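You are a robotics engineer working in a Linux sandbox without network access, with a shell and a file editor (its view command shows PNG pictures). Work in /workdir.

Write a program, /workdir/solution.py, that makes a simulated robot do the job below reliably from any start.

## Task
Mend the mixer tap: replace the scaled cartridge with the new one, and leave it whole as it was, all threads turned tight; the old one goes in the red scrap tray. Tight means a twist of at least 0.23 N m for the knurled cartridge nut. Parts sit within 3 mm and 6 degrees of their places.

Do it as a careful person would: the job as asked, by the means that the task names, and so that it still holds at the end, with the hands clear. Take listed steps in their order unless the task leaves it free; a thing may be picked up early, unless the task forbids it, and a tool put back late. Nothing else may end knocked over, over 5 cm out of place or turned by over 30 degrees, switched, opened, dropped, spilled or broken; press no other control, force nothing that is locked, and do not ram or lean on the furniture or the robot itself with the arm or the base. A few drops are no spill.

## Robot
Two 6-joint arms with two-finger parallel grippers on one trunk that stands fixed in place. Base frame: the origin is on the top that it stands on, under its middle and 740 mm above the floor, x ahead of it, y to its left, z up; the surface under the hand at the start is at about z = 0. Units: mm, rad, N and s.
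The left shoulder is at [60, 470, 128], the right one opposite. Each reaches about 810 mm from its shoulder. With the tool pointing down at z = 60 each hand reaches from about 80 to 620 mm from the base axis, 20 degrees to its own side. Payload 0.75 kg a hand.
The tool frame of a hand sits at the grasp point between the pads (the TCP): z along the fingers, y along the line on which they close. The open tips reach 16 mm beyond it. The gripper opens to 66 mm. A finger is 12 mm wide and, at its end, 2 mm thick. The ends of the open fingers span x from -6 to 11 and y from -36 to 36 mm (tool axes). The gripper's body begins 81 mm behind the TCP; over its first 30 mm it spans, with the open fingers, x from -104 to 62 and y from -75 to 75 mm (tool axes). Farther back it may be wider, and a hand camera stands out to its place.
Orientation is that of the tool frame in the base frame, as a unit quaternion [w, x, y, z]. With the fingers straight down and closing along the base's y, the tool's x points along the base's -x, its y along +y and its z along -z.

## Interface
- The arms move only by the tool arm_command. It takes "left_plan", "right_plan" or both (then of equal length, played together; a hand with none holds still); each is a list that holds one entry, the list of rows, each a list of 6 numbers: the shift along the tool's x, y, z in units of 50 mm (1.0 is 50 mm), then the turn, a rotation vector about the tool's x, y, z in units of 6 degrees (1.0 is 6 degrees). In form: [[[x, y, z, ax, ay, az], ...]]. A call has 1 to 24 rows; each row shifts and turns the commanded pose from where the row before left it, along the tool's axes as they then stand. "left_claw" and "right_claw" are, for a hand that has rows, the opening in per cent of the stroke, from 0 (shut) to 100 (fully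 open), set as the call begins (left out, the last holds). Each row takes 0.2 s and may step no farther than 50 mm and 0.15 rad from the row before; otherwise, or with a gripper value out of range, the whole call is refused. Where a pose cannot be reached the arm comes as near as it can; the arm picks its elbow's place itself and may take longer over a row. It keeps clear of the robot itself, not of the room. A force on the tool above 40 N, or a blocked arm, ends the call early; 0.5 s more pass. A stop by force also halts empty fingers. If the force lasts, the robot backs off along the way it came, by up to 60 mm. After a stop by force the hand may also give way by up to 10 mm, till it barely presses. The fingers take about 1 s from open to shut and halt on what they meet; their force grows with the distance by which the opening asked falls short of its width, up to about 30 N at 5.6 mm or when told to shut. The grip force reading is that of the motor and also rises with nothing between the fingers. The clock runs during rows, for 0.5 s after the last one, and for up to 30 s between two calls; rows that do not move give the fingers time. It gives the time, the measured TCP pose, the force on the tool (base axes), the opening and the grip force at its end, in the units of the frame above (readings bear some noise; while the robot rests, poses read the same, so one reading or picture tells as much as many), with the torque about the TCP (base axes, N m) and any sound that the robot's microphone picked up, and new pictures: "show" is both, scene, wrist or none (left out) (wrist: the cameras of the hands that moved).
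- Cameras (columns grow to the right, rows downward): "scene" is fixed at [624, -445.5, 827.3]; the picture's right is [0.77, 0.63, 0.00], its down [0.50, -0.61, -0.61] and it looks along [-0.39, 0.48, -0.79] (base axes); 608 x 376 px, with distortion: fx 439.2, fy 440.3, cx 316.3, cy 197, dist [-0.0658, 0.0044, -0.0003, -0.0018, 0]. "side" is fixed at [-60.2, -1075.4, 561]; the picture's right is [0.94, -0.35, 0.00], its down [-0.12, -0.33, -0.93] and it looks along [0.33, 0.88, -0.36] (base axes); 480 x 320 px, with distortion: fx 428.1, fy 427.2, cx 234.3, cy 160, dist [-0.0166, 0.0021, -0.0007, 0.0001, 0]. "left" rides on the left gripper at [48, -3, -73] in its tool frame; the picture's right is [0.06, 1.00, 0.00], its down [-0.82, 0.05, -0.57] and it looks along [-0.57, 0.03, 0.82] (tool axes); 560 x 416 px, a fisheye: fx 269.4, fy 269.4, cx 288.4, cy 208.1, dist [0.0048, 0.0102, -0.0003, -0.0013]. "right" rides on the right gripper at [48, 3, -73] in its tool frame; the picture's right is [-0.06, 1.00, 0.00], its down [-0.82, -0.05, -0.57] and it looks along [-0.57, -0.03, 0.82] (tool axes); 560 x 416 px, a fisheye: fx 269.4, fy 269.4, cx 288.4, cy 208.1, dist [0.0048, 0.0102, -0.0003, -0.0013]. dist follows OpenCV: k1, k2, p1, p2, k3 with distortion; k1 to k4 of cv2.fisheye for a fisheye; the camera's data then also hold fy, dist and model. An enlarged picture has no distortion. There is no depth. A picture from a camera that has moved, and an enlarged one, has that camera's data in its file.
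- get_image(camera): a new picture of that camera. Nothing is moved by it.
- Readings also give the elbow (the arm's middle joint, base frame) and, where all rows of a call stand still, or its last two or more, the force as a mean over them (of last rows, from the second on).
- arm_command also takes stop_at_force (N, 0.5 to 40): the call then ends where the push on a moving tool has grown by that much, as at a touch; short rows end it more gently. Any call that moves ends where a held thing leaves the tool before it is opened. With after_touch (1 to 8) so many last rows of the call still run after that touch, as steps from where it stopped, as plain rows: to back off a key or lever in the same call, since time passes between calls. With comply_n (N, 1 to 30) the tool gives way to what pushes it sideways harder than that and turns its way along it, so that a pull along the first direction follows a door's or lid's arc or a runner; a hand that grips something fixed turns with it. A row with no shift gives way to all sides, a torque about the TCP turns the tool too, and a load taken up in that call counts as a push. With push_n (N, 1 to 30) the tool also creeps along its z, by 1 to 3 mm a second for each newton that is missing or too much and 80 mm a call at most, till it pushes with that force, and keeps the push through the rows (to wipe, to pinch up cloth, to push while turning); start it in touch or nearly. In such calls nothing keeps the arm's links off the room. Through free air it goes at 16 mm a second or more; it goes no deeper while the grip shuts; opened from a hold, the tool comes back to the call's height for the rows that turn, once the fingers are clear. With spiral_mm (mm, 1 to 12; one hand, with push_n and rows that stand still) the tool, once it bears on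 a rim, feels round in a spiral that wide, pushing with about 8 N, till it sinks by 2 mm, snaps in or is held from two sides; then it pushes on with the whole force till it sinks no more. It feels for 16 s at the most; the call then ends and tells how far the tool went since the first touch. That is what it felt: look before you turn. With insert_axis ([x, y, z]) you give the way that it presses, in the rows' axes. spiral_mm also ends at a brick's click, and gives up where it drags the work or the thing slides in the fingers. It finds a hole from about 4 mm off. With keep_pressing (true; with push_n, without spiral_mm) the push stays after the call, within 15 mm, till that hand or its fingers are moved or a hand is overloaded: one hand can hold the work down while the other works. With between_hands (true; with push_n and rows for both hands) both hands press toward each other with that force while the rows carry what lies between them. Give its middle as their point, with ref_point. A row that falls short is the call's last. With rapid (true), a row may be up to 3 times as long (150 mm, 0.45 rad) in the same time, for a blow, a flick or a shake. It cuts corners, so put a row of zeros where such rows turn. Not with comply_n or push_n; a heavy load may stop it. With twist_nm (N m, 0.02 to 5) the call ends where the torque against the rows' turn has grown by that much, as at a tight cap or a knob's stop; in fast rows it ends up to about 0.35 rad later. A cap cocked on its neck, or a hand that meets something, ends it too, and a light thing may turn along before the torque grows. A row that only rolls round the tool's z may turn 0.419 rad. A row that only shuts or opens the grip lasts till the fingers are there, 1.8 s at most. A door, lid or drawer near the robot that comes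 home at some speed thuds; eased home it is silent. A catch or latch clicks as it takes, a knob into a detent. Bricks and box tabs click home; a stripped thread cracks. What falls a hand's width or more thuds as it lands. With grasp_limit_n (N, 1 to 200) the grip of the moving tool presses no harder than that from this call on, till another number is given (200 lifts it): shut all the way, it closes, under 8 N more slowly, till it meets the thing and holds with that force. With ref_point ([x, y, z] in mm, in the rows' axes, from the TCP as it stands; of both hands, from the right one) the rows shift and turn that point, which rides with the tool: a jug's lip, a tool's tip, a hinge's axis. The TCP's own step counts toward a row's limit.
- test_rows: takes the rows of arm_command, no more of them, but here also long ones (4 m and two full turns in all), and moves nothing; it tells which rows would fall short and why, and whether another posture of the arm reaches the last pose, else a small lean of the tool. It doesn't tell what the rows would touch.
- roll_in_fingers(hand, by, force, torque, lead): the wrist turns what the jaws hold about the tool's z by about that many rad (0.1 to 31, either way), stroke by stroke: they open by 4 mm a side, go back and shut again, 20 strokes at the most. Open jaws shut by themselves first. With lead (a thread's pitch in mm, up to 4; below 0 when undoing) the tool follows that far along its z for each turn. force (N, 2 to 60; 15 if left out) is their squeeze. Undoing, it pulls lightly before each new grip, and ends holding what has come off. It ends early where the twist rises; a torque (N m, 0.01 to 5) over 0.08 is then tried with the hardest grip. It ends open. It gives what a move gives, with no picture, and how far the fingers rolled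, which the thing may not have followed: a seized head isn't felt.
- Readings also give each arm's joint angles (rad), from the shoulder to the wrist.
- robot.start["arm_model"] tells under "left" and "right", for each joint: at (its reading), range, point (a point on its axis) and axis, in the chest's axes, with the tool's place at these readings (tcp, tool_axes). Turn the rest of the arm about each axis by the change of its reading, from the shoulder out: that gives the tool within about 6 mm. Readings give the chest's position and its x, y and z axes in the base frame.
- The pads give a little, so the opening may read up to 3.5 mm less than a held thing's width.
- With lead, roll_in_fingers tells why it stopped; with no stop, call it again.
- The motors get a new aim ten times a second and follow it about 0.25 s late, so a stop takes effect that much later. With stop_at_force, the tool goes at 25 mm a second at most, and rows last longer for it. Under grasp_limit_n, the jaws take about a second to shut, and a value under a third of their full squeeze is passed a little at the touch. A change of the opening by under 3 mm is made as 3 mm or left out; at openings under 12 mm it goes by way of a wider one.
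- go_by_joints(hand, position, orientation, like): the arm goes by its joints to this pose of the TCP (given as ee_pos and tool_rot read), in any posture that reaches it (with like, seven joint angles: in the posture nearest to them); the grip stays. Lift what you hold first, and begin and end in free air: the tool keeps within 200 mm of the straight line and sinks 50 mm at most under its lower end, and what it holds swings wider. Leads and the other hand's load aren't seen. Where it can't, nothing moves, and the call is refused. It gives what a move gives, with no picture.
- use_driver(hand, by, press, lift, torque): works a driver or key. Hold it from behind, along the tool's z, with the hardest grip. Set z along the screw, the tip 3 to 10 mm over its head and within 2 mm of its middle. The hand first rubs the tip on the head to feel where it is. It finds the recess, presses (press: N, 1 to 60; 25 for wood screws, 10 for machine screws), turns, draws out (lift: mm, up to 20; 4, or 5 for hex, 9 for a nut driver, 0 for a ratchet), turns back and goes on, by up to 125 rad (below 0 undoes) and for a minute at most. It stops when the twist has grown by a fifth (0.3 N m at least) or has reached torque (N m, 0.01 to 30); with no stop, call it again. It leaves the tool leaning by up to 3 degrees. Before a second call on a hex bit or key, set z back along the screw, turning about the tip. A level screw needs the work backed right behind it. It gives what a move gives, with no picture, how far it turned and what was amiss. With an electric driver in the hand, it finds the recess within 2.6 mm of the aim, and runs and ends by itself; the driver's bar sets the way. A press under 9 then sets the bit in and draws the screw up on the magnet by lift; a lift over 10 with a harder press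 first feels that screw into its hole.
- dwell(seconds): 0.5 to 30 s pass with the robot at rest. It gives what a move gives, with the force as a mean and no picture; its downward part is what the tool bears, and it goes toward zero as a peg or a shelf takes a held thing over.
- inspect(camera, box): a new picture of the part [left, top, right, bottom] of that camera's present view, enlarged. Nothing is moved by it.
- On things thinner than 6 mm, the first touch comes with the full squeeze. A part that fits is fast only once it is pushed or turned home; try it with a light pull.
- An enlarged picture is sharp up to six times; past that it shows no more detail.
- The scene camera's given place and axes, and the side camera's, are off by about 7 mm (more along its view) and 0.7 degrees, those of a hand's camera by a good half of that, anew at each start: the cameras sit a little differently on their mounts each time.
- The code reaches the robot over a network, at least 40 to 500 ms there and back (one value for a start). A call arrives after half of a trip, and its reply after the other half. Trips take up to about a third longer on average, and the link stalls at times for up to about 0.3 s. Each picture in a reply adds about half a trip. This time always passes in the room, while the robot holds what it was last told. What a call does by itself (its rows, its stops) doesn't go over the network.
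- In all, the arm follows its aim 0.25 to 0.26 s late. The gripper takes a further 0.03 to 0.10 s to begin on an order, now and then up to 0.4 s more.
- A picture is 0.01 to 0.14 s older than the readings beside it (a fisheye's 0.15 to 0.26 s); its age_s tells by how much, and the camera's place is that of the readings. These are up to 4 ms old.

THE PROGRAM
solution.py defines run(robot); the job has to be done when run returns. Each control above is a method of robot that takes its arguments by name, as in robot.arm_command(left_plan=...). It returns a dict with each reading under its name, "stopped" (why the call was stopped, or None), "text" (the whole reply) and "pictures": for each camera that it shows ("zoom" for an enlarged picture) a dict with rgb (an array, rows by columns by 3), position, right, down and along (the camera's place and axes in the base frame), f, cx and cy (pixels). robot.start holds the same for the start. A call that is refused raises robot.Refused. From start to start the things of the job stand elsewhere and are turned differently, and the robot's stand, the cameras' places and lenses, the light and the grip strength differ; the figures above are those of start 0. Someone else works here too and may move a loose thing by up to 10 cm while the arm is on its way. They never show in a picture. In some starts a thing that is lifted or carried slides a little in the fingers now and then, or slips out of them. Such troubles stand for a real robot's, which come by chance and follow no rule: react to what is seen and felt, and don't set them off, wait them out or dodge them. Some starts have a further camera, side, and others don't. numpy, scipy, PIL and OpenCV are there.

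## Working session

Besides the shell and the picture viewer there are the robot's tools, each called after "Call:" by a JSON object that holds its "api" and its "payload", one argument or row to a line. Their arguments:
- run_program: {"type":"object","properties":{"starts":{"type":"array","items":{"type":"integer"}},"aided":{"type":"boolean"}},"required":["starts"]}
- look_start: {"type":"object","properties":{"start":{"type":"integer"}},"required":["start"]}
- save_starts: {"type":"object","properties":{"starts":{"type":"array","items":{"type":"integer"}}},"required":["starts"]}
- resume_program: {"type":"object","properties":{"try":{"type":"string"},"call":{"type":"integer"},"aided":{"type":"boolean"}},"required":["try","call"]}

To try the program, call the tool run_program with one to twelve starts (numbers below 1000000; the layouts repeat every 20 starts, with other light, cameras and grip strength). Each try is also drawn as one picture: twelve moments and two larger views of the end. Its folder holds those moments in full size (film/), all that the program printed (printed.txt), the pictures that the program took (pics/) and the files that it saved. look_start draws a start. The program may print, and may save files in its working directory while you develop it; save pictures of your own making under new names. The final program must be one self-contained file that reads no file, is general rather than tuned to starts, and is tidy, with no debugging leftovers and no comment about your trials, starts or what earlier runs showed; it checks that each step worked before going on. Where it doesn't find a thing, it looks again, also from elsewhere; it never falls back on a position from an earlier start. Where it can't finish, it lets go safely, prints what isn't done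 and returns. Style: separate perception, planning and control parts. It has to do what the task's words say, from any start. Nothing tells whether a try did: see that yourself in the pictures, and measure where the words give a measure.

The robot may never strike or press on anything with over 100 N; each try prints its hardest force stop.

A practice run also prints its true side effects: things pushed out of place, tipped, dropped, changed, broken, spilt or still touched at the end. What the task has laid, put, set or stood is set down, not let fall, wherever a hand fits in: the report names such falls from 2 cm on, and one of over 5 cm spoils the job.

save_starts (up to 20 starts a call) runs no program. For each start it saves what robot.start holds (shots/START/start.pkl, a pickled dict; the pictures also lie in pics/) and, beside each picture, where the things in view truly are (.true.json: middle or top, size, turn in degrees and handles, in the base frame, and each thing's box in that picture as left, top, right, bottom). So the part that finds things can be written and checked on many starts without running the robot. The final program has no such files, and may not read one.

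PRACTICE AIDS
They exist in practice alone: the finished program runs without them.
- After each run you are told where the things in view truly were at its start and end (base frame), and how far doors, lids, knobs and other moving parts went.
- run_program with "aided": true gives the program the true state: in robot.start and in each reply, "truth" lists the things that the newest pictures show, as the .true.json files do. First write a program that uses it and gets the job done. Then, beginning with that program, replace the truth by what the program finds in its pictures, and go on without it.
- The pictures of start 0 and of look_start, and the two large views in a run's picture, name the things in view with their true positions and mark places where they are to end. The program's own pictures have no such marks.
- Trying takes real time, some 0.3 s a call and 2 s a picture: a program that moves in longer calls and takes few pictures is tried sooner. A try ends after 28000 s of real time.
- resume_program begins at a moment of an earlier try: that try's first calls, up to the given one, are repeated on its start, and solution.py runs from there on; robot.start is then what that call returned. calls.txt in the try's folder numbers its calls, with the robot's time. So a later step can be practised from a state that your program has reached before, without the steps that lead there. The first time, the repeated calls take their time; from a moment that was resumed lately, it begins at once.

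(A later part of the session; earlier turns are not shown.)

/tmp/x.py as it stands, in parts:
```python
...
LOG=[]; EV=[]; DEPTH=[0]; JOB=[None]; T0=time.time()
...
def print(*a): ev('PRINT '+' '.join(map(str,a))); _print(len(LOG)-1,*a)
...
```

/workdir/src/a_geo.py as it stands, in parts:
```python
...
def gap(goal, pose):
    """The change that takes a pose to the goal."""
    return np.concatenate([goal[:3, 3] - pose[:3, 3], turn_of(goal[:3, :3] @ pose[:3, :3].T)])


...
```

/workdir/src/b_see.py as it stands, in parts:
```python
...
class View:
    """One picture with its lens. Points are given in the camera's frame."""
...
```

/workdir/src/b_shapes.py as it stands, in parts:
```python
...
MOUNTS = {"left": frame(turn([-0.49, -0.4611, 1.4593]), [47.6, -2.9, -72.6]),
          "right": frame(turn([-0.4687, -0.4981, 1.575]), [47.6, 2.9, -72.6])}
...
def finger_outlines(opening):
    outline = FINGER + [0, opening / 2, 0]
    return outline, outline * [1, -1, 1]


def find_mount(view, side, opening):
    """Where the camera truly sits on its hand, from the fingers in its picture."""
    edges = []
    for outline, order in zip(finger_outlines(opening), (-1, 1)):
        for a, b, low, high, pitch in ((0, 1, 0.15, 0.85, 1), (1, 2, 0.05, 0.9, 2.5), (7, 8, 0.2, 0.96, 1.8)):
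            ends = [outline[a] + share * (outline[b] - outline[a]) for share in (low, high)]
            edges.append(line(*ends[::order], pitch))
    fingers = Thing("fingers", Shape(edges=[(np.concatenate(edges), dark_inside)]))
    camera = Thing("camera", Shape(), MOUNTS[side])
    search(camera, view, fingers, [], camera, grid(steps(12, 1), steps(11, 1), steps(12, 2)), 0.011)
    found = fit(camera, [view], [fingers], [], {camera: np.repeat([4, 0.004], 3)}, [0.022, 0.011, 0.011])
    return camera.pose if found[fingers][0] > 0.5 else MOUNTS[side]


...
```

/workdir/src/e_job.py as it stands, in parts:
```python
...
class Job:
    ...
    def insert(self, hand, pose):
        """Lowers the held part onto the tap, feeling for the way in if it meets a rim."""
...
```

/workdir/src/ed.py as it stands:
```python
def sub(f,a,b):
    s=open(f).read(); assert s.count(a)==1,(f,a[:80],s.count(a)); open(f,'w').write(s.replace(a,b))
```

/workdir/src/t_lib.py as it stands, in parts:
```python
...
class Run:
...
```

Call:
{"api": "run_program", "payload": {
  "starts": [60,61,62,63,64,65,66,67,68,69,70,71]
}}

```text
start 60: the program ran to its end; ended at 630 s after 454 calls; force stops 0; side effects: none; picture: runs/034_start60/film.png
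truly, at the start (base frame, mm): new cartridge middle [387.0, 181.0, 38.0], turned 24.0 degrees; cartridge cover middle [370.0, -20.0, 124.0], turned -90.0 degrees; mixer lever middle [341.0, -20.0, 156.0], turned -90.0 degrees; mixer scrap top [305.0, -225.0, 13.0], turned -90.0 degrees; basin mixer tap middle [342.0, -20.0, 63.0], turned -90.0 degrees; red scrap tray middle [305.0, -225.0, 20.0], turned -90.0 degrees; grey work board middle [360.0, -20.0, 11.0], turned -90.0 degrees; tap leaflet middle [639.0, -6.0, 133.0], turned -90.0 degrees
truly, at the end (base frame, mm): new cartridge middle [387.0, 181.0, 38.0], turned 24.0 degrees; cartridge cover middle [431.0, -258.0, 26.0], turned -90.0 degrees; knurled cartridge nut middle [270.0, 157.0, 22.0], turned 81.0 degrees; mixer lever middle [300.0, 262.0, 20.0], turned -90.0 degrees; scaled cartridge middle [452.0, -103.0, 38.0], turned 0.0 degrees; mixer scrap top [305.0, -225.0, 13.0], turned -90.0 degrees; red scrap tray middle [305.0, -225.0, 20.0], turned -90.0 degrees
158 Trouble: the nut has moved
252 Trouble: the old cartridge has shifted in the fingers
277 Trouble: the old cartridge has moved
306 Trouble: the old cartridge has shifted in the fingers
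353 Trouble: the old cartridge has shifted in the fingers
396 Trouble: the old cartridge has shifted in the fingers
440 Trouble: the old cartridge has shifted in the fingers
440 Giving up: too many tries. Not done: scrapping the old cartridge, fitting the new cartridge, putting the nut on, tightening the nut, putting the cover on, putting the lever on, pressing the lever home
calls 455 pics 102 clock 629.5 real 1321 cpu 38

start 61: the program ran to its end; ended at 596 s after 364 calls; force stops 0; side effects: none; picture: runs/034_start61/film.png
truly, at the start (base frame, mm): new cartridge middle [359.0, 194.0, 38.0], turned -32.0 degrees; cartridge cover middle [320.0, 30.0, 124.0], turned -90.0 degrees; mixer lever middle [291.0, 30.0, 156.0], turned -90.0 degrees; mixer scrap top [255.0, -175.0, 13.0], turned -90.0 degrees; red scrap tray middle [255.0, -175.0, 20.0], turned -90.0 degrees; basin mixer tap middle [292.0, 30.0, 63.0], turned -90.0 degrees; grey work board middle [310.0, 30.0, 11.0], turned -90.0 degrees; tap leaflet middle [579.0, -10.0, 133.0], turned -90.0 degrees
truly, at the end (base frame, mm): new cartridge middle [359.0, 194.0, 38.0], turned -32.0 degrees; cartridge cover middle [384.0, 311.0, 26.0], turned -90.0 degrees; knurled cartridge nut middle [221.0, 169.0, 22.0], turned -19.0 degrees; mixer lever middle [258.0, 250.0, 20.0], turned -90.0 degrees; scaled cartridge middle [332.0, 44.0, 130.0], turned -100.0 degrees; mixer scrap top [255.0, -175.0, 13.0], turned -90.0 degrees; red scrap tray middle [255.0, -175.0, 20.0], turned -90.0 degrees; basin mixer tap middle [305.0, 37.0, 63.0], turned -76.0 degrees
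123 Trouble: the fingers did not close on the nut
145 Trouble: the fingers did not close on the nut
166 Trouble: the fingers did not close on the nut
268 Trouble: the fingers did not close squarely on the old cartridge
285 Trouble: the fingers did not close squarely on the old cartridge
305 Trouble: the fingers did not close squarely on the old cartridge
323 Trouble: the fingers did not close squarely on the old cartridge
340 Trouble: the fingers did not close squarely on the old cartridge
358 Trouble: the fingers did not close squarely on the old cartridge
358 Giving up: too many tries. Not done: scrapping the old cartridge, fitting the new cartridge, putting the nut on, tightening the nut, putting the cover on, putting the lever on, pressing the lever home
calls 365 pics 65 clock 595.7 real 1103 cpu 24

start 62: the program ran to its end; ended at 839 s after 554 calls; force stops 2, the hardest at 40 N; side effects: none; picture: runs/034_start62/film.png
truly, at the start (base frame, mm): new cartridge middle [357.0, 95.0, 38.0], turned -152.0 degrees; cartridge cover middle [370.0, -20.0, 124.0], turned -90.0 degrees; mixer lever middle [341.0, -20.0, 156.0], turned -90.0 degrees; mixer scrap top [305.0, -225.0, 13.0], turned -90.0 degrees; basin mixer tap middle [342.0, -20.0, 63.0], turned -90.0 degrees; grey work board middle [360.0, -20.0, 11.0], turned -90.0 degrees; red scrap tray middle [305.0, -225.0, 20.0], turned -90.0 degrees; tap leaflet middle [612.0, -2.0, 133.0], turned -90.0 degrees
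truly, at the end (base frame, mm): new cartridge middle [378.0, -17.0, 130.0], turned 180.0 degrees; cartridge cover middle [377.0, -17.0, 124.0], turned -94.0 degrees; knurled cartridge nut middle [378.0, -17.0, 121.0], turned 101.0 degrees; mixer lever middle [349.0, -17.0, 156.0], turned -90.0 degrees; scaled cartridge middle [303.0, -226.0, 42.0], turned -149.0 degrees; mixer scrap top [305.0, -224.0, 13.0], turned -90.0 degrees; red scrap tray middle [305.0, -224.0, 20.0], turned -90.0 degrees
27 Trouble: the lever does not come free
220 Trouble: the nut is not where it was put
318 Trouble: the nut is not where it was
551 The tap is mended.
calls 555 pics 97 clock 839.3 real 1628 cpu 36

start 63: the program ran to its end; ended at 953 s after 672 calls; force stops 0; side effects: none; picture: runs/034_start63/film.png
truly, at the start (base frame, mm): new cartridge middle [301.0, 169.0, 38.0], turned 121.0 degrees; cartridge cover middle [270.0, 30.0, 124.0], turned -90.0 degrees; mixer lever middle [241.0, 30.0, 156.0], turned -90.0 degrees; mixer scrap top [205.0, -175.0, 13.0], turned -90.0 degrees; basin mixer tap middle [242.0, 30.0, 63.0], turned -90.0 degrees; red scrap tray middle [205.0, -175.0, 20.0], turned -90.0 degrees; grey work board middle [260.0, 30.0, 11.0], turned -90.0 degrees; tap leaflet middle [523.0, -12.0, 133.0], turned -89.0 degrees
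truly, at the end (base frame, mm): new cartridge middle [275.0, 66.0, 130.0], turned 103.0 degrees; cartridge cover middle [275.0, 67.0, 124.0], turned -77.0 degrees; mixer lever middle [246.0, 61.0, 156.0], turned -80.0 degrees; scaled cartridge middle [204.0, -176.0, 42.0], turned -108.0 degrees; mixer scrap top [204.0, -174.0, 13.0], turned -90.0 degrees; red scrap tray middle [204.0, -174.0, 20.0], turned -90.0 degrees; basin mixer tap middle [247.0, 59.0, 63.0], turned -76.0 degrees
165 Trouble: the nut does not come free
250 Trouble: the fingers did not close squarely on the old cartridge
267 Trouble: the fingers did not close squarely on the old cartridge
284 Trouble: the fingers did not close squarely on the old cartridge
500 Trouble: the cover is not where it was
601 Trouble: the lever does not sit in its place
669 The tap is mended.
calls 673 pics 113 clock 952.5 real 1866 cpu 39

start 64: the program ran to its end; ended at 954 s after 559 calls; force stops 0; side effects: none; picture: runs/034_start64/film.png
truly, at the start (base frame, mm): new cartridge middle [268.0, 127.0, 38.0], turned -179.0 degrees; cartridge cover middle [270.0, -20.0, 124.0], turned -90.0 degrees; mixer lever middle [241.0, -20.0, 156.0], turned -90.0 degrees; mixer scrap top [205.0, -225.0, 13.0], turned -90.0 degrees; basin mixer tap middle [242.0, -20.0, 63.0], turned -90.0 degrees; tap leaflet middle [515.0, -146.0, 133.0], turned -91.0 degrees; red scrap tray middle [205.0, -225.0, 20.0], turned -90.0 degrees; grey work board middle [260.0, -20.0, 11.0], turned -90.0 degrees
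truly, at the end (base frame, mm): new cartridge middle [269.0, -9.0, 130.0], turned 75.0 degrees; cartridge cover middle [268.0, -9.0, 124.0], turned -105.0 degrees; mixer lever middle [240.0, -1.0, 156.0], turned -106.0 degrees; scaled cartridge middle [206.0, -221.0, 42.0], turned -120.0 degrees; mixer scrap top [206.0, -223.0, 13.0], turned -90.0 degrees; red scrap tray middle [206.0, -223.0, 20.0], turned -90.0 degrees; tap leaflet middle [515.0, -146.0, 133.0], turned -91.0 degrees
253 Trouble: the new cartridge has shifted in the fingers
556 The tap is mended.
calls 560 pics 95 clock 954.1 real 1693 cpu 31

start 65: the program ran to its end; ended at 585 s after 442 calls; force stops 0; side effects: none; picture: runs/034_start65/film.png
truly, at the start (base frame, mm): new cartridge middle [262.0, 220.0, 38.0], turned -61.0 degrees; cartridge cover middle [320.0, 30.0, 124.0], turned -90.0 degrees; mixer lever middle [291.0, 30.0, 156.0], turned -90.0 degrees; mixer scrap top [255.0, -175.0, 13.0], turned -90.0 degrees; basin mixer tap middle [292.0, 30.0, 63.0], turned -90.0 degrees; red scrap tray middle [255.0, -175.0, 20.0], turned -90.0 degrees; grey work board middle [310.0, 30.0, 11.0], turned -90.0 degrees; tap leaflet middle [574.0, -16.0, 133.0], turned -87.0 degrees
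truly, at the end (base frame, mm): new cartridge middle [262.0, 220.0, 38.0], turned -61.0 degrees; cartridge cover middle [376.0, 190.0, 26.0], turned -91.0 degrees; knurled cartridge nut middle [220.0, 148.0, 22.0], turned 72.0 degrees; mixer lever middle [327.0, 311.0, 20.0], turned -90.0 degrees; scaled cartridge middle [383.0, -211.0, 38.0], turned 120.0 degrees; mixer scrap top [255.0, -175.0, 13.0], turned -90.0 degrees; red scrap tray middle [255.0, -175.0, 20.0], turned -90.0 degrees; basin mixer tap middle [293.0, 30.0, 63.0], turned -90.0 degrees
217 Trouble: the old cartridge has shifted in the fingers
261 Trouble: the old cartridge has shifted in the fingers
303 Trouble: the old cartridge has shifted in the fingers
345 Trouble: the old cartridge has shifted in the fingers
389 Trouble: the old cartridge has shifted in the fingers
431 Trouble: the old cartridge has shifted in the fingers
431 Giving up: too many tries. Not done: scrapping the old cartridge, fitting the new cartridge, putting the nut on, tightening the nut, putting the cover on, putting the lever on, pressing the lever home
calls 443 pics 105 clock 585.2 real 1275 cpu 41

start 66: the program ran to its end; ended at 1016 s after 593 calls; force stops 0; side effects: none; picture: runs/034_start66/film.png
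truly, at the start (base frame, mm): new cartridge middle [312.0, 222.0, 38.0], turned 139.0 degrees; cartridge cover middle [320.0, 30.0, 124.0], turned -90.0 degrees; mixer lever middle [291.0, 30.0, 156.0], turned -90.0 degrees; mixer scrap top [255.0, -175.0, 13.0], turned -90.0 degrees; basin mixer tap middle [292.0, 30.0, 63.0], turned -90.0 degrees; red scrap tray middle [255.0, -175.0, 20.0], turned -90.0 degrees; grey work board middle [310.0, 30.0, 11.0], turned -90.0 degrees; tap leaflet middle [587.0, -52.0, 133.0], turned -87.0 degrees
truly, at the end (base frame, mm): new cartridge middle [330.0, 53.0, 130.0], turned 14.0 degrees; cartridge cover middle [330.0, 53.0, 124.0], turned -71.0 degrees; mixer lever middle [302.0, 45.0, 156.0], turned -74.0 degrees; scaled cartridge middle [253.0, -174.0, 42.0], turned -149.0 degrees; mixer scrap top [254.0, -173.0, 13.0], turned -90.0 degrees; red scrap tray middle [254.0, -173.0, 20.0], turned -90.0 degrees; tap leaflet middle [587.0, -52.0, 133.0], turned -87.0 degrees
188 Trouble: the nut is not where it was put
257 Trouble: the new cartridge has shifted in the fingers
317 Trouble: the nut is not where it was
346 Trouble: the nut has shifted in the fingers
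590 The tap is mended.
calls 594 pics 114 clock 1015.6 real 1769 cpu 42

start 67: the program ran to its end; ended at 715 s after 504 calls; force stops 0; side effects: none; picture: runs/034_start67/film.png
truly, at the start (base frame, mm): new cartridge middle [414.0, 66.0, 38.0], turned -7.0 degrees; cartridge cover middle [320.0, 30.0, 124.0], turned -90.0 degrees; mixer lever middle [291.0, 30.0, 156.0], turned -90.0 degrees; mixer scrap top [255.0, -175.0, 13.0], turned -90.0 degrees; basin mixer tap middle [292.0, 30.0, 63.0], turned -90.0 degrees; red scrap tray middle [255.0, -175.0, 20.0], turned -90.0 degrees; grey work board middle [310.0, 30.0, 11.0], turned -90.0 degrees; tap leaflet middle [574.0, 52.0, 133.0], turned -93.0 degrees
truly, at the end (base frame, mm): new cartridge middle [224.0, 152.0, 38.0], turned 0.0 degrees; cartridge cover middle [220.0, 250.0, 26.0], turned -87.0 degrees; knurled cartridge nut middle [343.0, 291.0, 22.0], turned 92.0 degrees; mixer lever middle [350.0, 190.0, 20.0], turned -89.0 degrees; scaled cartridge middle [250.0, -177.0, 42.0], turned -121.0 degrees; mixer scrap top [255.0, -175.0, 13.0], turned -90.0 degrees; red scrap tray middle [255.0, -175.0, 20.0], turned -90.0 degrees; tap leaflet middle [574.0, 52.0, 133.0], turned -93.0 degrees
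213 Trouble: the old cartridge has shifted in the fingers
292 Trouble: the new cartridge has shifted in the fingers
333 Trouble: the new cartridge has shifted in the fingers
371 Trouble: the new cartridge has shifted in the fingers
410 Trouble: the new cartridge has shifted in the fingers
450 Trouble: the new cartridge has shifted in the fingers
489 Trouble: the new cartridge has shifted in the fingers
489 Giving up: too many tries. Not done: fitting the new cartridge, putting the nut on, tightening the nut, putting the cover on, putting the lever on, pressing the lever home
calls 505 pics 110 clock 715.4 real 1474 cpu 44

start 68: the program ran to its end; ended at 1037 s after 641 calls; force stops 0; side effects: none; picture: runs/034_start68/film.png
truly, at the start (base frame, mm): new cartridge middle [403.0, 228.0, 38.0], turned 4.0 degrees; cartridge cover middle [370.0, 30.0, 124.0], turned -90.0 degrees; mixer lever middle [341.0, 30.0, 156.0], turned -90.0 degrees; mixer scrap top [305.0, -175.0, 13.0], turned -90.0 degrees; basin mixer tap middle [342.0, 30.0, 63.0], turned -90.0 degrees; red scrap tray middle [305.0, -175.0, 20.0], turned -90.0 degrees; grey work board middle [360.0, 30.0, 11.0], turned -90.0 degrees; tap leaflet middle [646.0, 16.0, 133.0], turned -89.0 degrees
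truly, at the end (base frame, mm): new cartridge middle [374.0, 190.0, 38.0], turned 60.0 degrees; cartridge cover middle [269.0, 189.0, 26.0], turned -87.0 degrees; knurled cartridge nut middle [329.0, 290.0, 22.0], turned 100.0 degrees; mixer lever middle [545.0, -85.0, 19.0], turned 170.0 degrees; scaled cartridge middle [303.0, -183.0, 42.0], turned 60.0 degrees; mixer scrap top [305.0, -175.0, 13.0], turned -90.0 degrees; red scrap tray middle [305.0, -175.0, 20.0], turned -90.0 degrees; basin mixer tap middle [342.0, 30.0, 63.0], turned -90.0 degrees
22 Trouble: the lever slipped out of the fingers
142 Trouble: the nut is not to be seen on the tap
271 Trouble: the old cartridge has shifted in the fingers
312 Trouble: the old cartridge has shifted in the fingers
355 Trouble: the old cartridge has shifted in the fingers
434 Trouble: the new cartridge has shifted in the fingers
473 Trouble: the new cartridge has shifted in the fingers
513 Trouble: the new cartridge has shifted in the fingers
551 Trouble: the new cartridge has shifted in the fingers
589 Trouble: the new cartridge has shifted in the fingers
628 Trouble: the new cartridge has shifted in the fingers
628 Giving up: too many tries. Not done: fitting the new cartridge, putting the nut on, tightening the nut, putting the cover on, putting the lever on, pressing the lever home
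calls 642 pics 160 clock 1036.6 real 1827 cpu 153

start 69: the program ran to its end; ended at 1010 s after 684 calls; force stops 0; side effects: none; picture: runs/034_start69/film.png
truly, at the start (base frame, mm): new cartridge middle [350.0, 163.0, 38.0], turned -45.0 degrees; cartridge cover middle [370.0, 30.0, 124.0], turned -90.0 degrees; mixer lever middle [341.0, 30.0, 156.0], turned -90.0 degrees; mixer scrap top [305.0, -175.0, 13.0], turned -90.0 degrees; basin mixer tap middle [342.0, 30.0, 63.0], turned -90.0 degrees; red scrap tray middle [305.0, -175.0, 20.0], turned -90.0 degrees; grey work board middle [360.0, 30.0, 11.0], turned -90.0 degrees; tap leaflet middle [626.0, 43.0, 133.0], turned -94.0 degrees
truly, at the end (base frame, mm): new cartridge middle [371.0, 31.0, 130.0], turned -91.0 degrees; cartridge cover middle [370.0, 30.0, 124.0], turned -91.0 degrees; mixer lever middle [342.0, 32.0, 156.0], turned -93.0 degrees; scaled cartridge middle [304.0, -176.0, 42.0], turned -119.0 degrees; mixer scrap top [305.0, -175.0, 13.0], turned -90.0 degrees; red scrap tray middle [305.0, -175.0, 20.0], turned -90.0 degrees
495 Trouble: the lever does not sit in its place
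544 Trouble: the lever does not sit in its place
598 Trouble: the lever has shifted in the fingers
681 The tap is mended.
calls 685 pics 112 clock 1009.6 real 1881 cpu 37

start 70: the program ran to its end; ended at 609 s after 405 calls; force stops 1, the hardest at 40 N; side effects: none; picture: runs/034_start70/film.png
truly, at the start (base frame, mm): new cartridge middle [298.0, 102.0, 38.0], turned -80.0 degrees; cartridge cover middle [320.0, -20.0, 124.0], turned -90.0 degrees; mixer lever middle [291.0, -20.0, 156.0], turned -90.0 degrees; mixer scrap top [255.0, -225.0, 13.0], turned -90.0 degrees; basin mixer tap middle [292.0, -20.0, 63.0], turned -90.0 degrees; red scrap tray middle [255.0, -225.0, 20.0], turned -90.0 degrees; grey work board middle [310.0, -20.0, 11.0], turned -90.0 degrees; tap leaflet middle [583.0, -63.0, 133.0], turned -90.0 degrees
truly, at the end (base frame, mm): new cartridge middle [311.0, 112.0, 38.0], turned -19.0 degrees; cartridge cover middle [379.0, -260.0, 26.0], turned -94.0 degrees; knurled cartridge nut middle [220.0, 148.0, 22.0], turned 44.0 degrees; mixer lever middle [313.0, 204.0, 20.0], turned -92.0 degrees; scaled cartridge middle [244.0, -228.0, 42.0], turned -150.0 degrees; mixer scrap top [255.0, -224.0, 13.0], turned -90.0 degrees; red scrap tray middle [255.0, -224.0, 20.0], turned -90.0 degrees; tap leaflet middle [583.0, -63.0, 133.0], turned -90.0 degrees
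22 Trouble: the lever slipped out of the fingers
31 Trouble: the lever is not where it was
54 Trouble: the lever slipped out of the fingers
290 Trouble: the old cartridge is not where it was put
310 Trouble: the fingers did not close squarely on the new cartridge
329 Trouble: the fingers did not close squarely on the new cartridge
349 Trouble: the fingers did not close squarely on the new cartridge
369 Trouble: the fingers did not close squarely on the new cartridge
378 Trouble: the new cartridge is not where it was
398 Trouble: the fingers did not close squarely on the new cartridge
398 Giving up: too many tries. Not done: fitting the new cartridge, putting the nut on, tightening the nut, putting the cover on, putting the lever on, pressing the lever home
calls 406 pics 83 clock 609.3 real 1237 cpu 38

start 71: the program ran to its end; ended at 804 s after 463 calls; force stops 0; side effects: none; picture: runs/034_start71/film.png
truly, at the start (base frame, mm): new cartridge middle [207.0, 204.0, 38.0], turned -143.0 degrees; cartridge cover middle [220.0, -20.0, 124.0], turned -90.0 degrees; mixer lever middle [191.0, -20.0, 156.0], turned -90.0 degrees; mixer scrap top [155.0, -225.0, 13.0], turned -90.0 degrees; basin mixer tap middle [192.0, -20.0, 63.0], turned -90.0 degrees; grey work board middle [210.0, -20.0, 11.0], turned -90.0 degrees; tap leaflet middle [487.0, -27.0, 133.0], turned -87.0 degrees; red scrap tray middle [155.0, -225.0, 20.0], turned -90.0 degrees
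truly, at the end (base frame, mm): new cartridge middle [114.0, 220.0, 38.0], turned 1.0 degrees; cartridge cover middle [278.0, -266.0, 26.0], turned -91.0 degrees; knurled cartridge nut middle [279.0, 262.0, 22.0], turned 94.0 degrees; mixer lever middle [229.0, 143.0, 20.0], turned -92.0 degrees; scaled cartridge middle [157.0, -223.0, 42.0], turned 12.0 degrees; mixer scrap top [155.0, -225.0, 13.0], turned -90.0 degrees; red scrap tray middle [155.0, -225.0, 20.0], turned -90.0 degrees; tap leaflet middle [487.0, -27.0, 133.0], turned -87.0 degrees
246 Trouble: the new cartridge has shifted in the fingers
285 Trouble: the new cartridge has shifted in the fingers
325 Trouble: the new cartridge has shifted in the fingers
365 Trouble: the new cartridge has shifted in the fingers
407 Trouble: the new cartridge has shifted in the fingers
449 Trouble: the new cartridge has shifted in the fingers
449 Giving up: too many tries. Not done: fitting the new cartridge, putting the nut on, tightening the nut, putting the cover on, putting the lever on, pressing the lever home
calls 464 pics 94 clock 803.5 real 1496 cpu 39
```

```bash
cd /workdir/src; cat tr.py sh.py; grep -n "measure" ../runs/034_start65/trace.txt | sed -n 1,200p | grep -n "cartridge" | head -40 | cut -c1-200
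```

```text
from t_lib import *
R=Run(sys.argv[1]); last=None
for i,l in enumerate(R.LOG):
    T=R.truth(i); t=[v for k,v in T.items() if sys.argv[2] in k]
    if t:
        t=t[0]; tap=T.get('basin mixer tap',{}); cur=(t['centre'],t['yaw'],t['tilt'],t['foot_top_z'],tap.get('yaw'))
        if cur!=last and i>=int(sys.argv[3]): print(i,*cur)
        last=cur
from t_lib import *
# usage: sh.py cols width run:i,i,ir run:i ...
cols=int(sys.argv[1]); w=int(sys.argv[2]); ims=[]; L=[]
for a in sys.argv[3:]:
    n,I=a.split(':'); R=Run(n); I=I.split(',')
    if I==['z']: I=[str(i) for i,l in enumerate(R.LOG) if l[0]=='inspect']
    ims+=[R.show(int(i.strip('r')),w,'r' in i) for i in I]; L+=[n+':'+i for i in I]
mont(ims,cols,w,labels=L)
4:14:6   measure new cartridge 0.80 [-56.9 190.9   9. ] y10 t0.0 d[-0.9 -0.1  0.   0.   0.   9.8]
5:15:6   measure new cartridge 0.83 [-57. 191.   9.] y3 t0.0 d[-1.  -0.   0.   0.   0.   8.8]
6:16:6   measure new cartridge 0.92 [-57.4 190.9   9. ] y22 t0.0 d[ 0.6 -0.1  0.   0.   0.   4.8]
7:17:6   measure new cartridge 0.30 [-37.9 237.5  21.5] y-115 t90.0 d[0. 0. 0. 0. 0. 0.]
8:18:6   measure new cartridge 0.28 [-32.9 234.5  21.5] y-126 t90.0 d[0. 0. 0. 0. 0. 0.]
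9:19:6   measure new cartridge 0.30 [-64.9 241.7  21.5] y-80 t90.0 d[0. 0. 0. 0. 0. 0.]
29:152:188       measure old cartridge 0.73 [  0.6   3.1 102. ] y1 t0.8 d[ 0.3 -0.4  1.   0.7 -0.4  1.3]
30:155:192       measure old cartridge 0.69 [  0.7   2.6 102.2] y-0 t0.7 d[ 0.2 -0.5  0.2 -0.1 -0.1 -0.8]
32:164:211   measure old cartridge 0.34 [ -61.4 -204.1   65.2] y-30 t0.3 d[0. 0. 0. 0. 0. 0.] inhand [3.8 0.  4.5]
33:166:214   measure old cartridge 0.31 [ -61.7 -204.1   65.3] y-30 t0.4 d[0. 0. 0. 0. 0. 0.] inhand [3.8 0.  4.5]
34:168:217   measure old cartridge 0.33 [ -50.5 -185.    69.9] y-30 t29.0 d[0. 0. 0. 0. 0. 0.] inhand [5.9 0.  5.4]
35:169:217   measure old cartridge 0.28 [ -53.1 -189.6   67.7] y-30 t21.9 d[0. 0. 0. 0. 0. 0.] inhand [5.4 0.  5.1]
36:170:217   measure old cartridge 0.28 [ -55.9 -194.4   66.2] y-30 t14.7 d[0. 0. 0. 0. 0. 0.] inhand [4.9 0.  4.8]
37:171:217   measure old cartridge 0.29 [ -58.8 -199.3   65.4] y-30 t7.6 d[0. 0. 0. 0. 0. 0.] inhand [4.4 0.  4.6]
38:172:217   measure old cartridge 0.23 [ -61.7 -204.3   65.3] y-30 t0.4 d[0. 0. 0. 0. 0. 0.] inhand [3.8 0.  4.5]
39:173:217   measure old cartridge 0.23 [ -64.6 -209.2   65.9] y-30 t6.8 d[0. 0. 0. 0. 0. 0.] inhand [3.2 0.  4.4]
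40:174:217   measure old cartridge 0.22 [ -67.4 -214.1   67.2] y-30 t13.9 d[0. 0. 0. 0. 0. 0.] inhand [2.7 0.  4.4]
41:175:217   measure old cartridge 0.23 [ -70.1 -218.8   69.2] y-30 t21.1 d[0. 0. 0. 0. 0. 0.] inhand [2.1 0.  4.5]
42:176:217   measure old cartridge 0.23 [ -72.7 -223.2   71.9] y-30 t28.3 d[0. 0. 0. 0. 0. 0.] inhand [1.5 0.  4.6]
43:188:235   measure old cartridge 0.95 [  63.2 -241.9    9. ] y30 t0.0 d[-0.8  0.1  0.   0.   0.  -4.7]
44:189:235   measure old cartridge 0.92 [  63.2 -241.9    9. ] y27 t0.0 d[-0.8  0.1  0.   0.   0.   4.3]
45:190:235   measure old cartridge 0.95 [  63.2 -241.9    9. ] y29 t0.0 d[-0.8  0.1  0.   0.   0.  -0.1]
46:191:235   measure old cartridge 0.40 [  81.4 -198.5   21.5] y-109 t90.0 d[0. 0. 0. 0. 0. 0.]
47:192:235   measure old cartridge 0.37 [  68.8 -194.9   21.5] y-92 t90.0 d[0. 0. 0. 0. 0. 0.]
48:193:235   measure old cartridge 0.49 [  98.9 -215.    21.5] y-149 t90.0 d[0. 0. 0. 0. 0. 0.]
49:200:239       measure old cartridge 0.83 [  63.4 -242.     9. ] y30 t0.0 d[ 0.1 -0.1  0.   0.   0.   1.4]
50:203:243       measure old cartridge 0.85 [  63.3 -241.8    9. ] y30 t0.0 d[-0.   0.2  0.   0.   0.   0.1]
54:215:255   measure old cartridge 0.39 [ -68.4 -200.8   70.7] y-30 t0.5 d[0. 0. 0. 0. 0. 0.] inhand [3.2 0.  6.8]
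57:221:258   measure old cartridge 0.38 [ -68.6 -200.9   70.6] y-30 t0.5 d[0. 0. 0. 0. 0. 0.] inhand [3.2 0.  6.8]
60:227:261   measure old cartridge 0.34 [ -57.3 -181.1   76.5] y-30 t28.7 d[0. 0. 0. 0. 0. 0.] inhand [4.2 0.  7.2]
61:228:261   measure old cartridge 0.39 [ -60.  -185.8   74. ] y-30 t21.5 d[0. 0. 0. 0. 0. 0.] inhand [4. 0. 7.]
62:229:261   measure old cartridge 0.34 [ -62.8 -190.7   72.2] y-30 t14.4 d[0. 0. 0. 0. 0. 0.] inhand [3.7 0.  6.9]
63:230:261   measure old cartridge 0.46 [ -65.7 -195.8   71.1] y-30 t7.2 d[0. 0. 0. 0. 0. 0.] inhand [3.4 0.  6.8]
64:231:261   measure old cartridge 0.38 [ -68.7 -201.    70.7] y-30 t0.5 d[0. 0. 0. 0. 0. 0.] inhand [3.2 0.  6.8]
65:232:261   measure old cartridge 0.29 [ -71.6 -206.1   71.1] y-30 t7.2 d[0. 0. 0. 0. 0. 0.] inhand [2.9 0.  6.8]
66:233:261   measure old cartridge 0.28 [ -74.6 -211.2   72.2] y-30 t14.3 d[0. 0. 0. 0. 0. 0.] inhand [2.6 0.  6.8]
67:234:261   measure old cartridge 0.27 [ -77.4 -216.1   74.1] y-30 t21.5 d[0. 0. 0. 0. 0. 0.] inhand [2.4 0.  6.9]
68:235:261   measure old cartridge 0.26 [ -80.1 -220.8   76.6] y-30 t28.6 d[0. 0. 0. 0. 0. 0.] inhand [2.1 0.  7. ]
69:247:276   measure old cartridge 0.84 [  64.  -241.7    9. ] y-15 t0.0 d[ 0.   0.3  0.   0.   0.  -9.4]
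70:248:276   measure old cartridge 0.83 [  64.  -241.7    9. ] y20 t0.0 d[ 0.   0.3  0.   0.   0.  -9. ]
```

```bash
cd /workdir; diff src_bak2/b_see.py src/b_see.py; diff src_bak2/b_shapes.py src/b_shapes.py; diff src_bak2/b_scene.py src/b_scene.py
```

```text
102c102
<     """A solid of upright cylinders (radius, z0, z1) and boxes (x0, x1, y0, y1, z0, z1), with the edges to look for."""
---
>     """A solid of upright cylinders (radius, z0, z1) and boxes (x0, x1, y0, y1, z0, z1), with the edges to look for.
104,105c104,111
<     def __init__(self, cylinders=(), boxes=(), edges=(), walls=(), tint=any_step):
<         self.cylinders, self.boxes, self.edges, self.walls, self.tint = cylinders, boxes, list(edges), walls, tint
---
>     The edges of the underside count only in a view from the side or from below. The tint tells the solid from the board.
>     """
> 
>     def __init__(self, cylinders=(), boxes=(), edges=(), underside=(), walls=(), tint=any_step):
>         self.cylinders, self.boxes, self.walls, self.tint = cylinders, boxes, walls, tint
>         self.edges, self.underside = list(edges), [(edge, any_step) for edge in underside]
>         solids = np.reshape([*boxes, *((-r, r, -r, r, z0, z1) for r, z0, z1 in cylinders)] or np.zeros(6), (-1, 3, 2))
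>         self.middle = (solids.min((0, 2)) + solids.max((0, 2))) / 2
108c114,116
<         return self.edges + [(flanks(radius, z0, z1, eye), test) for radius, z0, z1, test in self.walls]
---
>         edges = self.edges + self.underside * bool(eye[2] - 20 < 0.4 * np.hypot(eye[0], eye[1]))
>         edges = [(edge if eye[2] > edge[0, 0, 2] else edge[:, ::-1], test) for edge, test in edges]
>         return edges + [(flanks(radius, z0, z1, eye), test) for radius, z0, z1, test in self.walls]
21c21
<             walls=[(20.4, 2, 24, any_step)], tint=gold_inside)
---
>             underside=[ring(20, 0), ring(16.9, 0)], walls=[(20.4, 2, 24, any_step)], tint=gold_inside)
23c23,24
<               edges=[(ring(22.8, 31.3), any_step), (ring(10.5, 33.6, 1), any_step)], walls=[(24, 2, 27, any_step)])
---
>               edges=[(ring(22.8, 31.3), any_step), (ring(10.5, 33.6, 1), any_step)],
>               underside=[ring(24, 0), ring(21.9, 0)], walls=[(24, 2, 27, any_step)])
27a29,30
>               underside=[ring(20, 1), rectangle(-4.3, 4.3, -4.3, 4.3, 1, 1),
>                          line((-75, 6.5, 13), (-22, 6.5, 13)), line((-22, -6.5, 13), (-75, -6.5, 13))],
85c85
<         """Looks for a tap that has been shifted, first near by and then farther off."""
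---
>         """Looks for a tap that has been shifted, first near by and then farther off; tells whether it was found."""
88c88,89
<             self.sweep(camera, view, self.tap, [nudged(before, change) for change in grid(about_z=steps(swing, 0.1))], span, mm)
---
>             turned = [nudged(before, change) for change in grid(about_z=steps(swing, 0.1))]
>             self.tap.pose = self.sweep(camera, view, self.tap, turned, span, mm)[0]
90c91
<                 return
---
>                 return True
91a93
>         return False
94c96
<         """Gives the thing that one of the poses, shifted by up to span, at which its edges stand out most."""
---
>         """Shifts each of the poses by up to span to where the thing's edges stand out most; gives them, the best first."""
99c101
<         thing.pose = max(tries, key=lambda entry: entry[0])[1]
---
>         return [pose for _, pose in sorted(tries, key=lambda entry: -entry[0])]
146,147c148,150
<         oddness, places = cv2.GaussianBlur(oddness, (0, 0), 3).ravel(), []
<         while len(places) < 3 and oddness.max() > 4:
---
>         aside = np.linalg.norm(carry(inverse(camera.parent.pose), points)[:, :2], axis=1)
>         oddness, places = cv2.GaussianBlur(oddness, (0, 0), 3).ravel() / (1 + (aside / 150) ** 2), []
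>         while len(places) < 3 and oddness.max() > 1.5:
159,162c162,165
<             yaws = steps(np.pi / (thing.sides if abs(stance[2, 2]) > 0.8 else 1), 0.2)
<             self.sweep(camera, view, thing, [upright(foot, yaw) @ stance for yaw in yaws], 70 if thing.sides <= 2 else 36, mm)
<             poses.append(thing.pose)
<         if self.best_of(camera, [view], thing, poses, [2, 2, 0, 0, 0, 0.15]):
---
>             stance = nudged(stance, np.r_[-carry(stance, thing.shape.middle)[:2], 0, 0, 0, 0])
>             yaws = steps(np.pi / (thing.sides if abs(stance[2, 2]) > 0.8 else 1), 0.1)
>             poses += self.sweep(camera, view, thing, [upright(foot, yaw) @ stance for yaw in yaws], 44, mm)[:3]
>         if self.best_of(camera, [view], thing, poses, [2, 2, 0, 0, 0, 0.06]):
```

```bash
cd /workdir/src; python3 sh.py 3 520 34_65:192,211,211r 34_71:240,240r 34_70:300 2>&1 | tail -3; sed -n '/pick(old/,/Trouble/p' ../runs/034_start65/trace.txt | head -24 | cut -c1-220; python3 - <<'E'
import sys; sys.path.insert(0,'.')
from t_lib import *
R=Run('34_71'); print([ (i,l[0]) for i,l in enumerate(R.LOG) if l[0]=='inspect' and 225<i<250])
R=Run('34_70'); print([ (i,l[0]) for i,l in enumerate(R.LOG) if l[0]=='inspect' and 285<i<330])
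E
```

```text
    return sc,cams[s.LOG[i][1]['camera']]
                   ~~~~~~~~~~~^^^^^^^^^^
KeyError: 'camera'
181   pick(old cartridge)
181     approach(right hand,old cartridge,[-0.  -0.4 59.5])
185       travel(right hand,[  0.7   1.8 200.5],32) miss [-0.9 -1.3  0.7  0.4  0.5  0.2] q [ 0.98  0.53  0.93  0.24  1.39 -0.58]
188       locate W b 0.88/143 t 0.65/429 d[ 1.  -4.2 -0.2 -0.2 -0.3 -0.8] tap [0.3 3.5] -0.6
188       measure old cartridge 0.73 [  0.6   3.1 102. ] y1 t0.8 d[ 0.3 -0.4  1.   0.7 -0.4  1.3]
190       creep [  0.6   2.6 179.5] True: 5.2/19/1.8 1.1/3/0.4 0.8/-3/1.2
192       locate z b 0.79/42 t 0.91/296 d[ 0.1  0.2  0.4  0.1 -0.  -0. ] tap [0.3 3.5] -0.6
192       measure old cartridge 0.69 [  0.7   2.6 102.2] y-0 t0.7 d[ 0.2 -0.5  0.2 -0.1 -0.1 -0.8]
195       creep [  0.7   2.2 161.7] True: 0.1/15/1.6 0.8/8/1.5 1.3/5/1.2 0.4/-2/1.5
196     set_fingers(0) -> 7.0 at [ -2.5   4.1 157.7]
199     creep [  0.7   2.6 108.2] True: 4.3/-6/2.3 3.9/-2/2.3 3.7/-2/2.3 2.9/-1/2.0
204     creep [  0.7   2.6 142.2] True: 2.9/-35/2.0 3.4/-23/1.1 9.2/-15/1.0 1.2/-5/1.4 1.3/-4/1.6 0.3/6/1.0
206   travel(right hand,[ -63.4 -202.   123.5]) miss [-1.3 -0.3  0.2 -0.3  0.2 -0.1] q [ 0.91 -0.14  2.13  0.12  0.82 -0.17]
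209   locate W b 0.94/119 t 0.44/28 d[ 1.5 -0.3 -2.3 -0.1 -0.1 -0.1] tap [0.7 3.5] -0.7
209   measure scrap tray 0.76 [ -65.7 -205.5    9. ] y0 t0.0 d[-1.3 -1.8  0.   0.   0.   0.2]
211   locate z b 0.96/22 t 0.41/13 d[ 0.2 -0.  -0.  -0.   0.  -0. ] tap [0.7 3.5] -0.7
211   measure old cartridge 0.34 [ -61.4 -204.1   65.2] y-30 t0.3 d[0. 0. 0. 0. 0. 0.] inhand [3.8 0.  4.5]
214   locate W b 0.95/121 t 0.40/26 d[-0.2  0.4  0.1  0.  -0.  -0. ] tap [0.8 3.4] -0.9
214   measure old cartridge 0.31 [ -61.7 -204.1   65.3] y-30 t0.4 d[0. 0. 0. 0. 0. 0.] inhand [3.8 0.  4.5]
217   locate W b 0.95/122 t 0.42/27 d[ 0.  -0.2 -0.   0.  -0.   0.2] tap [0.9 3.4] -1.0
217   measure old cartridge 0.33 [ -50.5 -185.    69.9] y-30 t29.0 d[0. 0. 0. 0. 0. 0.] inhand [5.9 0.  5.4]
217   measure old cartridge 0.28 [ -53.1 -189.6   67.7] y-30 t21.9 d[0. 0. 0. 0. 0. 0.] inhand [5.4 0.  5.1]
217   measure old cartridge 0.28 [ -55.9 -194.4   66.2] y-30 t14.7 d[0. 0. 0. 0. 0. 0.] inhand [4.9 0.  4.8]
217   measure old cartridge 0.29 [ -58.8 -199.3   65.4] y-30 t7.6 d[0. 0. 0. 0. 0. 0.] inhand [4.4 0.  4.6]
[(226, 'inspect'), (230, 'inspect'), (243, 'inspect'), (246, 'inspect')]
[(287, 'inspect'), (290, 'inspect'), (295, 'inspect'), (301, 'inspect'), (305, 'inspect'), (320, 'inspect'), (325, 'inspect')]
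```

```bash
cd /workdir/src; python3 sh.py 3 520 34_65:192,211,211r 34_71:243,243r 34_70:305 2>&1 | tail -3
```

```text
(no output)
```

View /workdir/v/a.png

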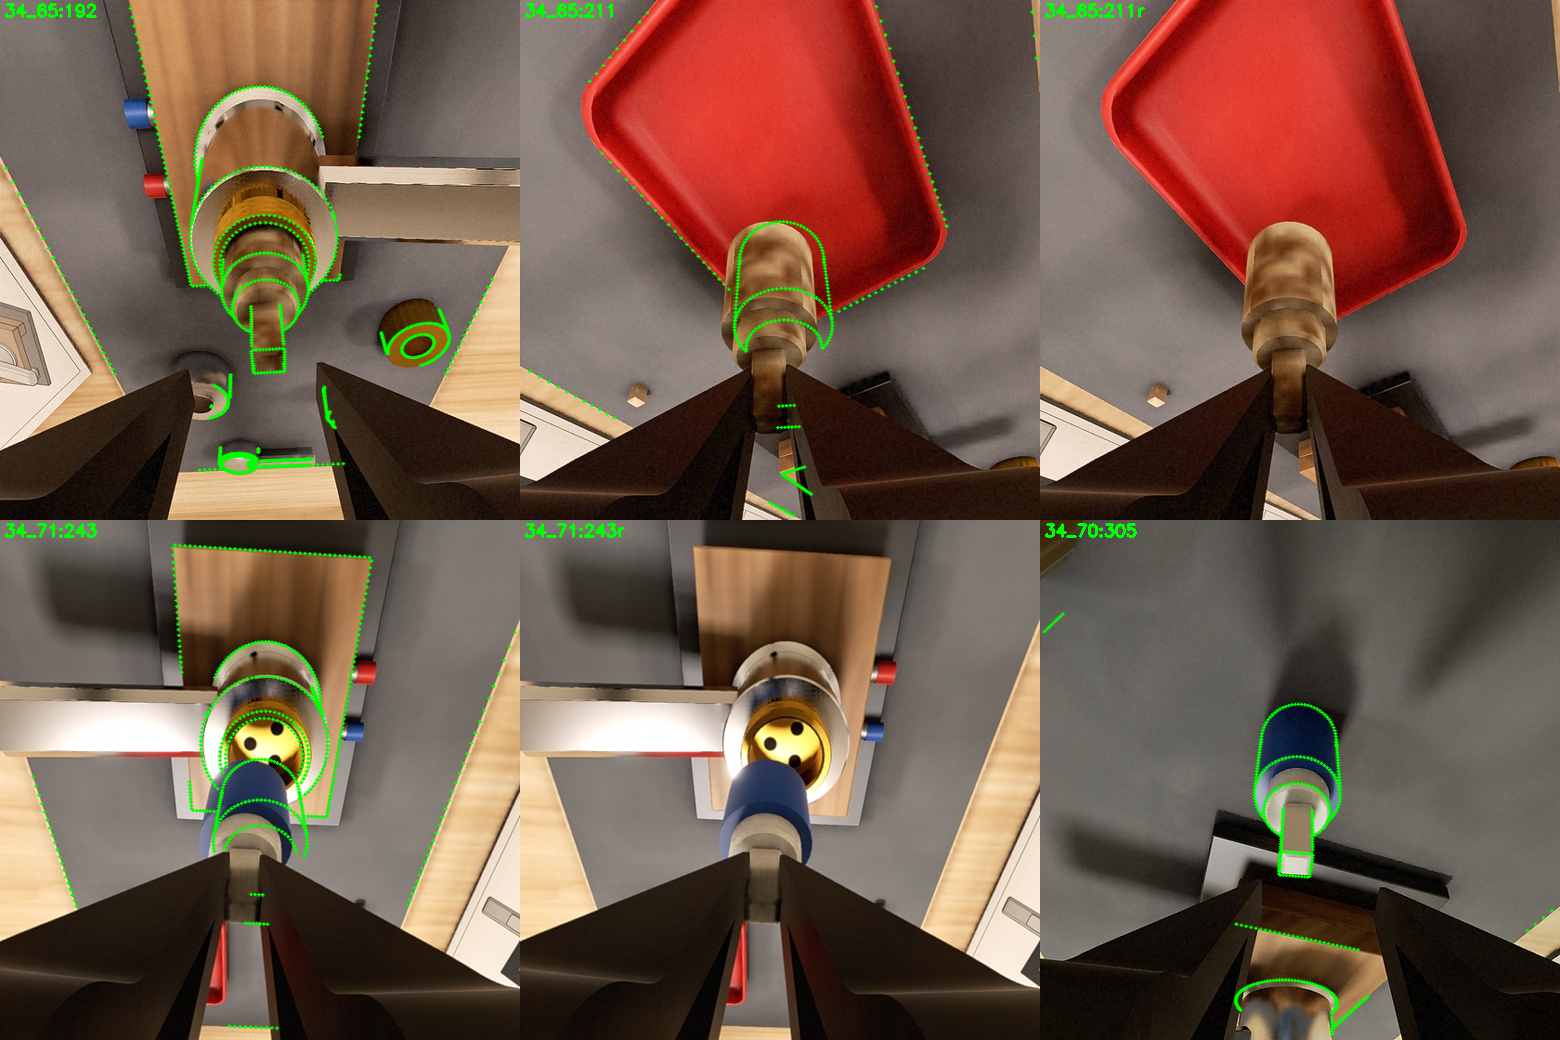

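```bash
cd /workdir/src; cat > t12.py <<'E'
from t_lib import *
for s in range(60,72):
    R=Run(f'34_{s}'); P=R.LOG[0][2]['pictures']; o=str(s)
    for h in('left','right'):
        p=dict(P[h],rgb=cv2.imdecode(P[h]['rgb'],1)); m=find_mount(View(p),h,66); o+=f' | {gap(m,MOUNTS[h])*[1,1,1,57,57,57]}'
    print(o)
E
python3 t12.py
python3 - <<'E'
from ed import sub
sub('b_shapes.py','zip(finger_outlines(opening), (-1, 1))','zip(finger_outlines(opening), (1, -1))')
E
python3 t12.py
```

```text
60 | [0. 0. 0. 0. 0. 0.] | [0. 0. 0. 0. 0. 0.]
61 | [0. 0. 0. 0. 0. 0.] | [0. 0. 0. 0. 0. 0.]
62 | [0. 0. 0. 0. 0. 0.] | [0. 0. 0. 0. 0. 0.]
63 | [0. 0. 0. 0. 0. 0.] | [0. 0. 0. 0. 0. 0.]
64 | [0. 0. 0. 0. 0. 0.] | [0. 0. 0. 0. 0. 0.]
65 | [0. 0. 0. 0. 0. 0.] | [0. 0. 0. 0. 0. 0.]
66 | [0. 0. 0. 0. 0. 0.] | [0. 0. 0. 0. 0. 0.]
67 | [0. 0. 0. 0. 0. 0.] | [0. 0. 0. 0. 0. 0.]
68 | [0. 0. 0. 0. 0. 0.] | [0. 0. 0. 0. 0. 0.]
69 | [0. 0. 0. 0. 0. 0.] | [0. 0. 0. 0. 0. 0.]
70 | [0. 0. 0. 0. 0. 0.] | [0. 0. 0. 0. 0. 0.]
71 | [0. 0. 0. 0. 0. 0.] | [0. 0. 0. 0. 0. 0.]
60 | [ 0.52 -3.87  0.88  0.02 -0.08 -0.05] | [-0.82  5.67  7.47 -0.2   0.06  0.39]
61 | [ 1.71  0.75 -7.42 -0.17  0.14  0.04] | [ 2.55  5.15 -9.62 -0.05 -0.18  0.08]
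62 | [ 3.24 -0.81 -0.25  0.07  0.13  0.04] | [-2.59  0.79  2.4   0.19  0.13  0.07]
63 | [ 3.73  2.26 -0.42  0.03  0.02 -0.28] | [ 0.46  1.14 -4.39  0.12  0.03 -0.13]
64 | [-3.31  2.1  -0.12 -0.16  0.03 -0.18] | [-5.22  0.52  1.47  0.05  0.05  0.02]
65 | [-4.85  2.49  4.63  0.01 -0.06 -0.37] | [ 3.13  4.23  1.71  0.23  0.02 -0.09]
66 | [ 4.53 -2.33 -0.7   0.11  0.04 -0.08] | [ 3.93 -1.81 -1.5  -0.01  0.05  0.22]
67 | [ 4.67 -2.22 -2.44  0.02 -0.08 -0.15] | [ 1.5  -2.59 -2.99  0.15 -0.02 -0.19]
68 | [ 0.28 -3.95  2.2  -0.12 -0.04  0.24] | [-2.47  3.78  0.96 -0.17  0.13  0.31]
69 | [-1.67  2.16  3.96  0.02 -0.05 -0.03] | [ 0.59 -0.2   1.08 -0.28 -0.1   0.47]
70 | [ 6.4  -6.41 -6.77  0.05  0.02 -0.1 ] | [-6.13 -1.87  3.11  0.11  0.03  0.14]
71 | [-2.18  3.66  6.62 -0.07 -0.06 -0.22] | [-0.53  0.26 -1.29  0.14 -0.14 -0.13]
```

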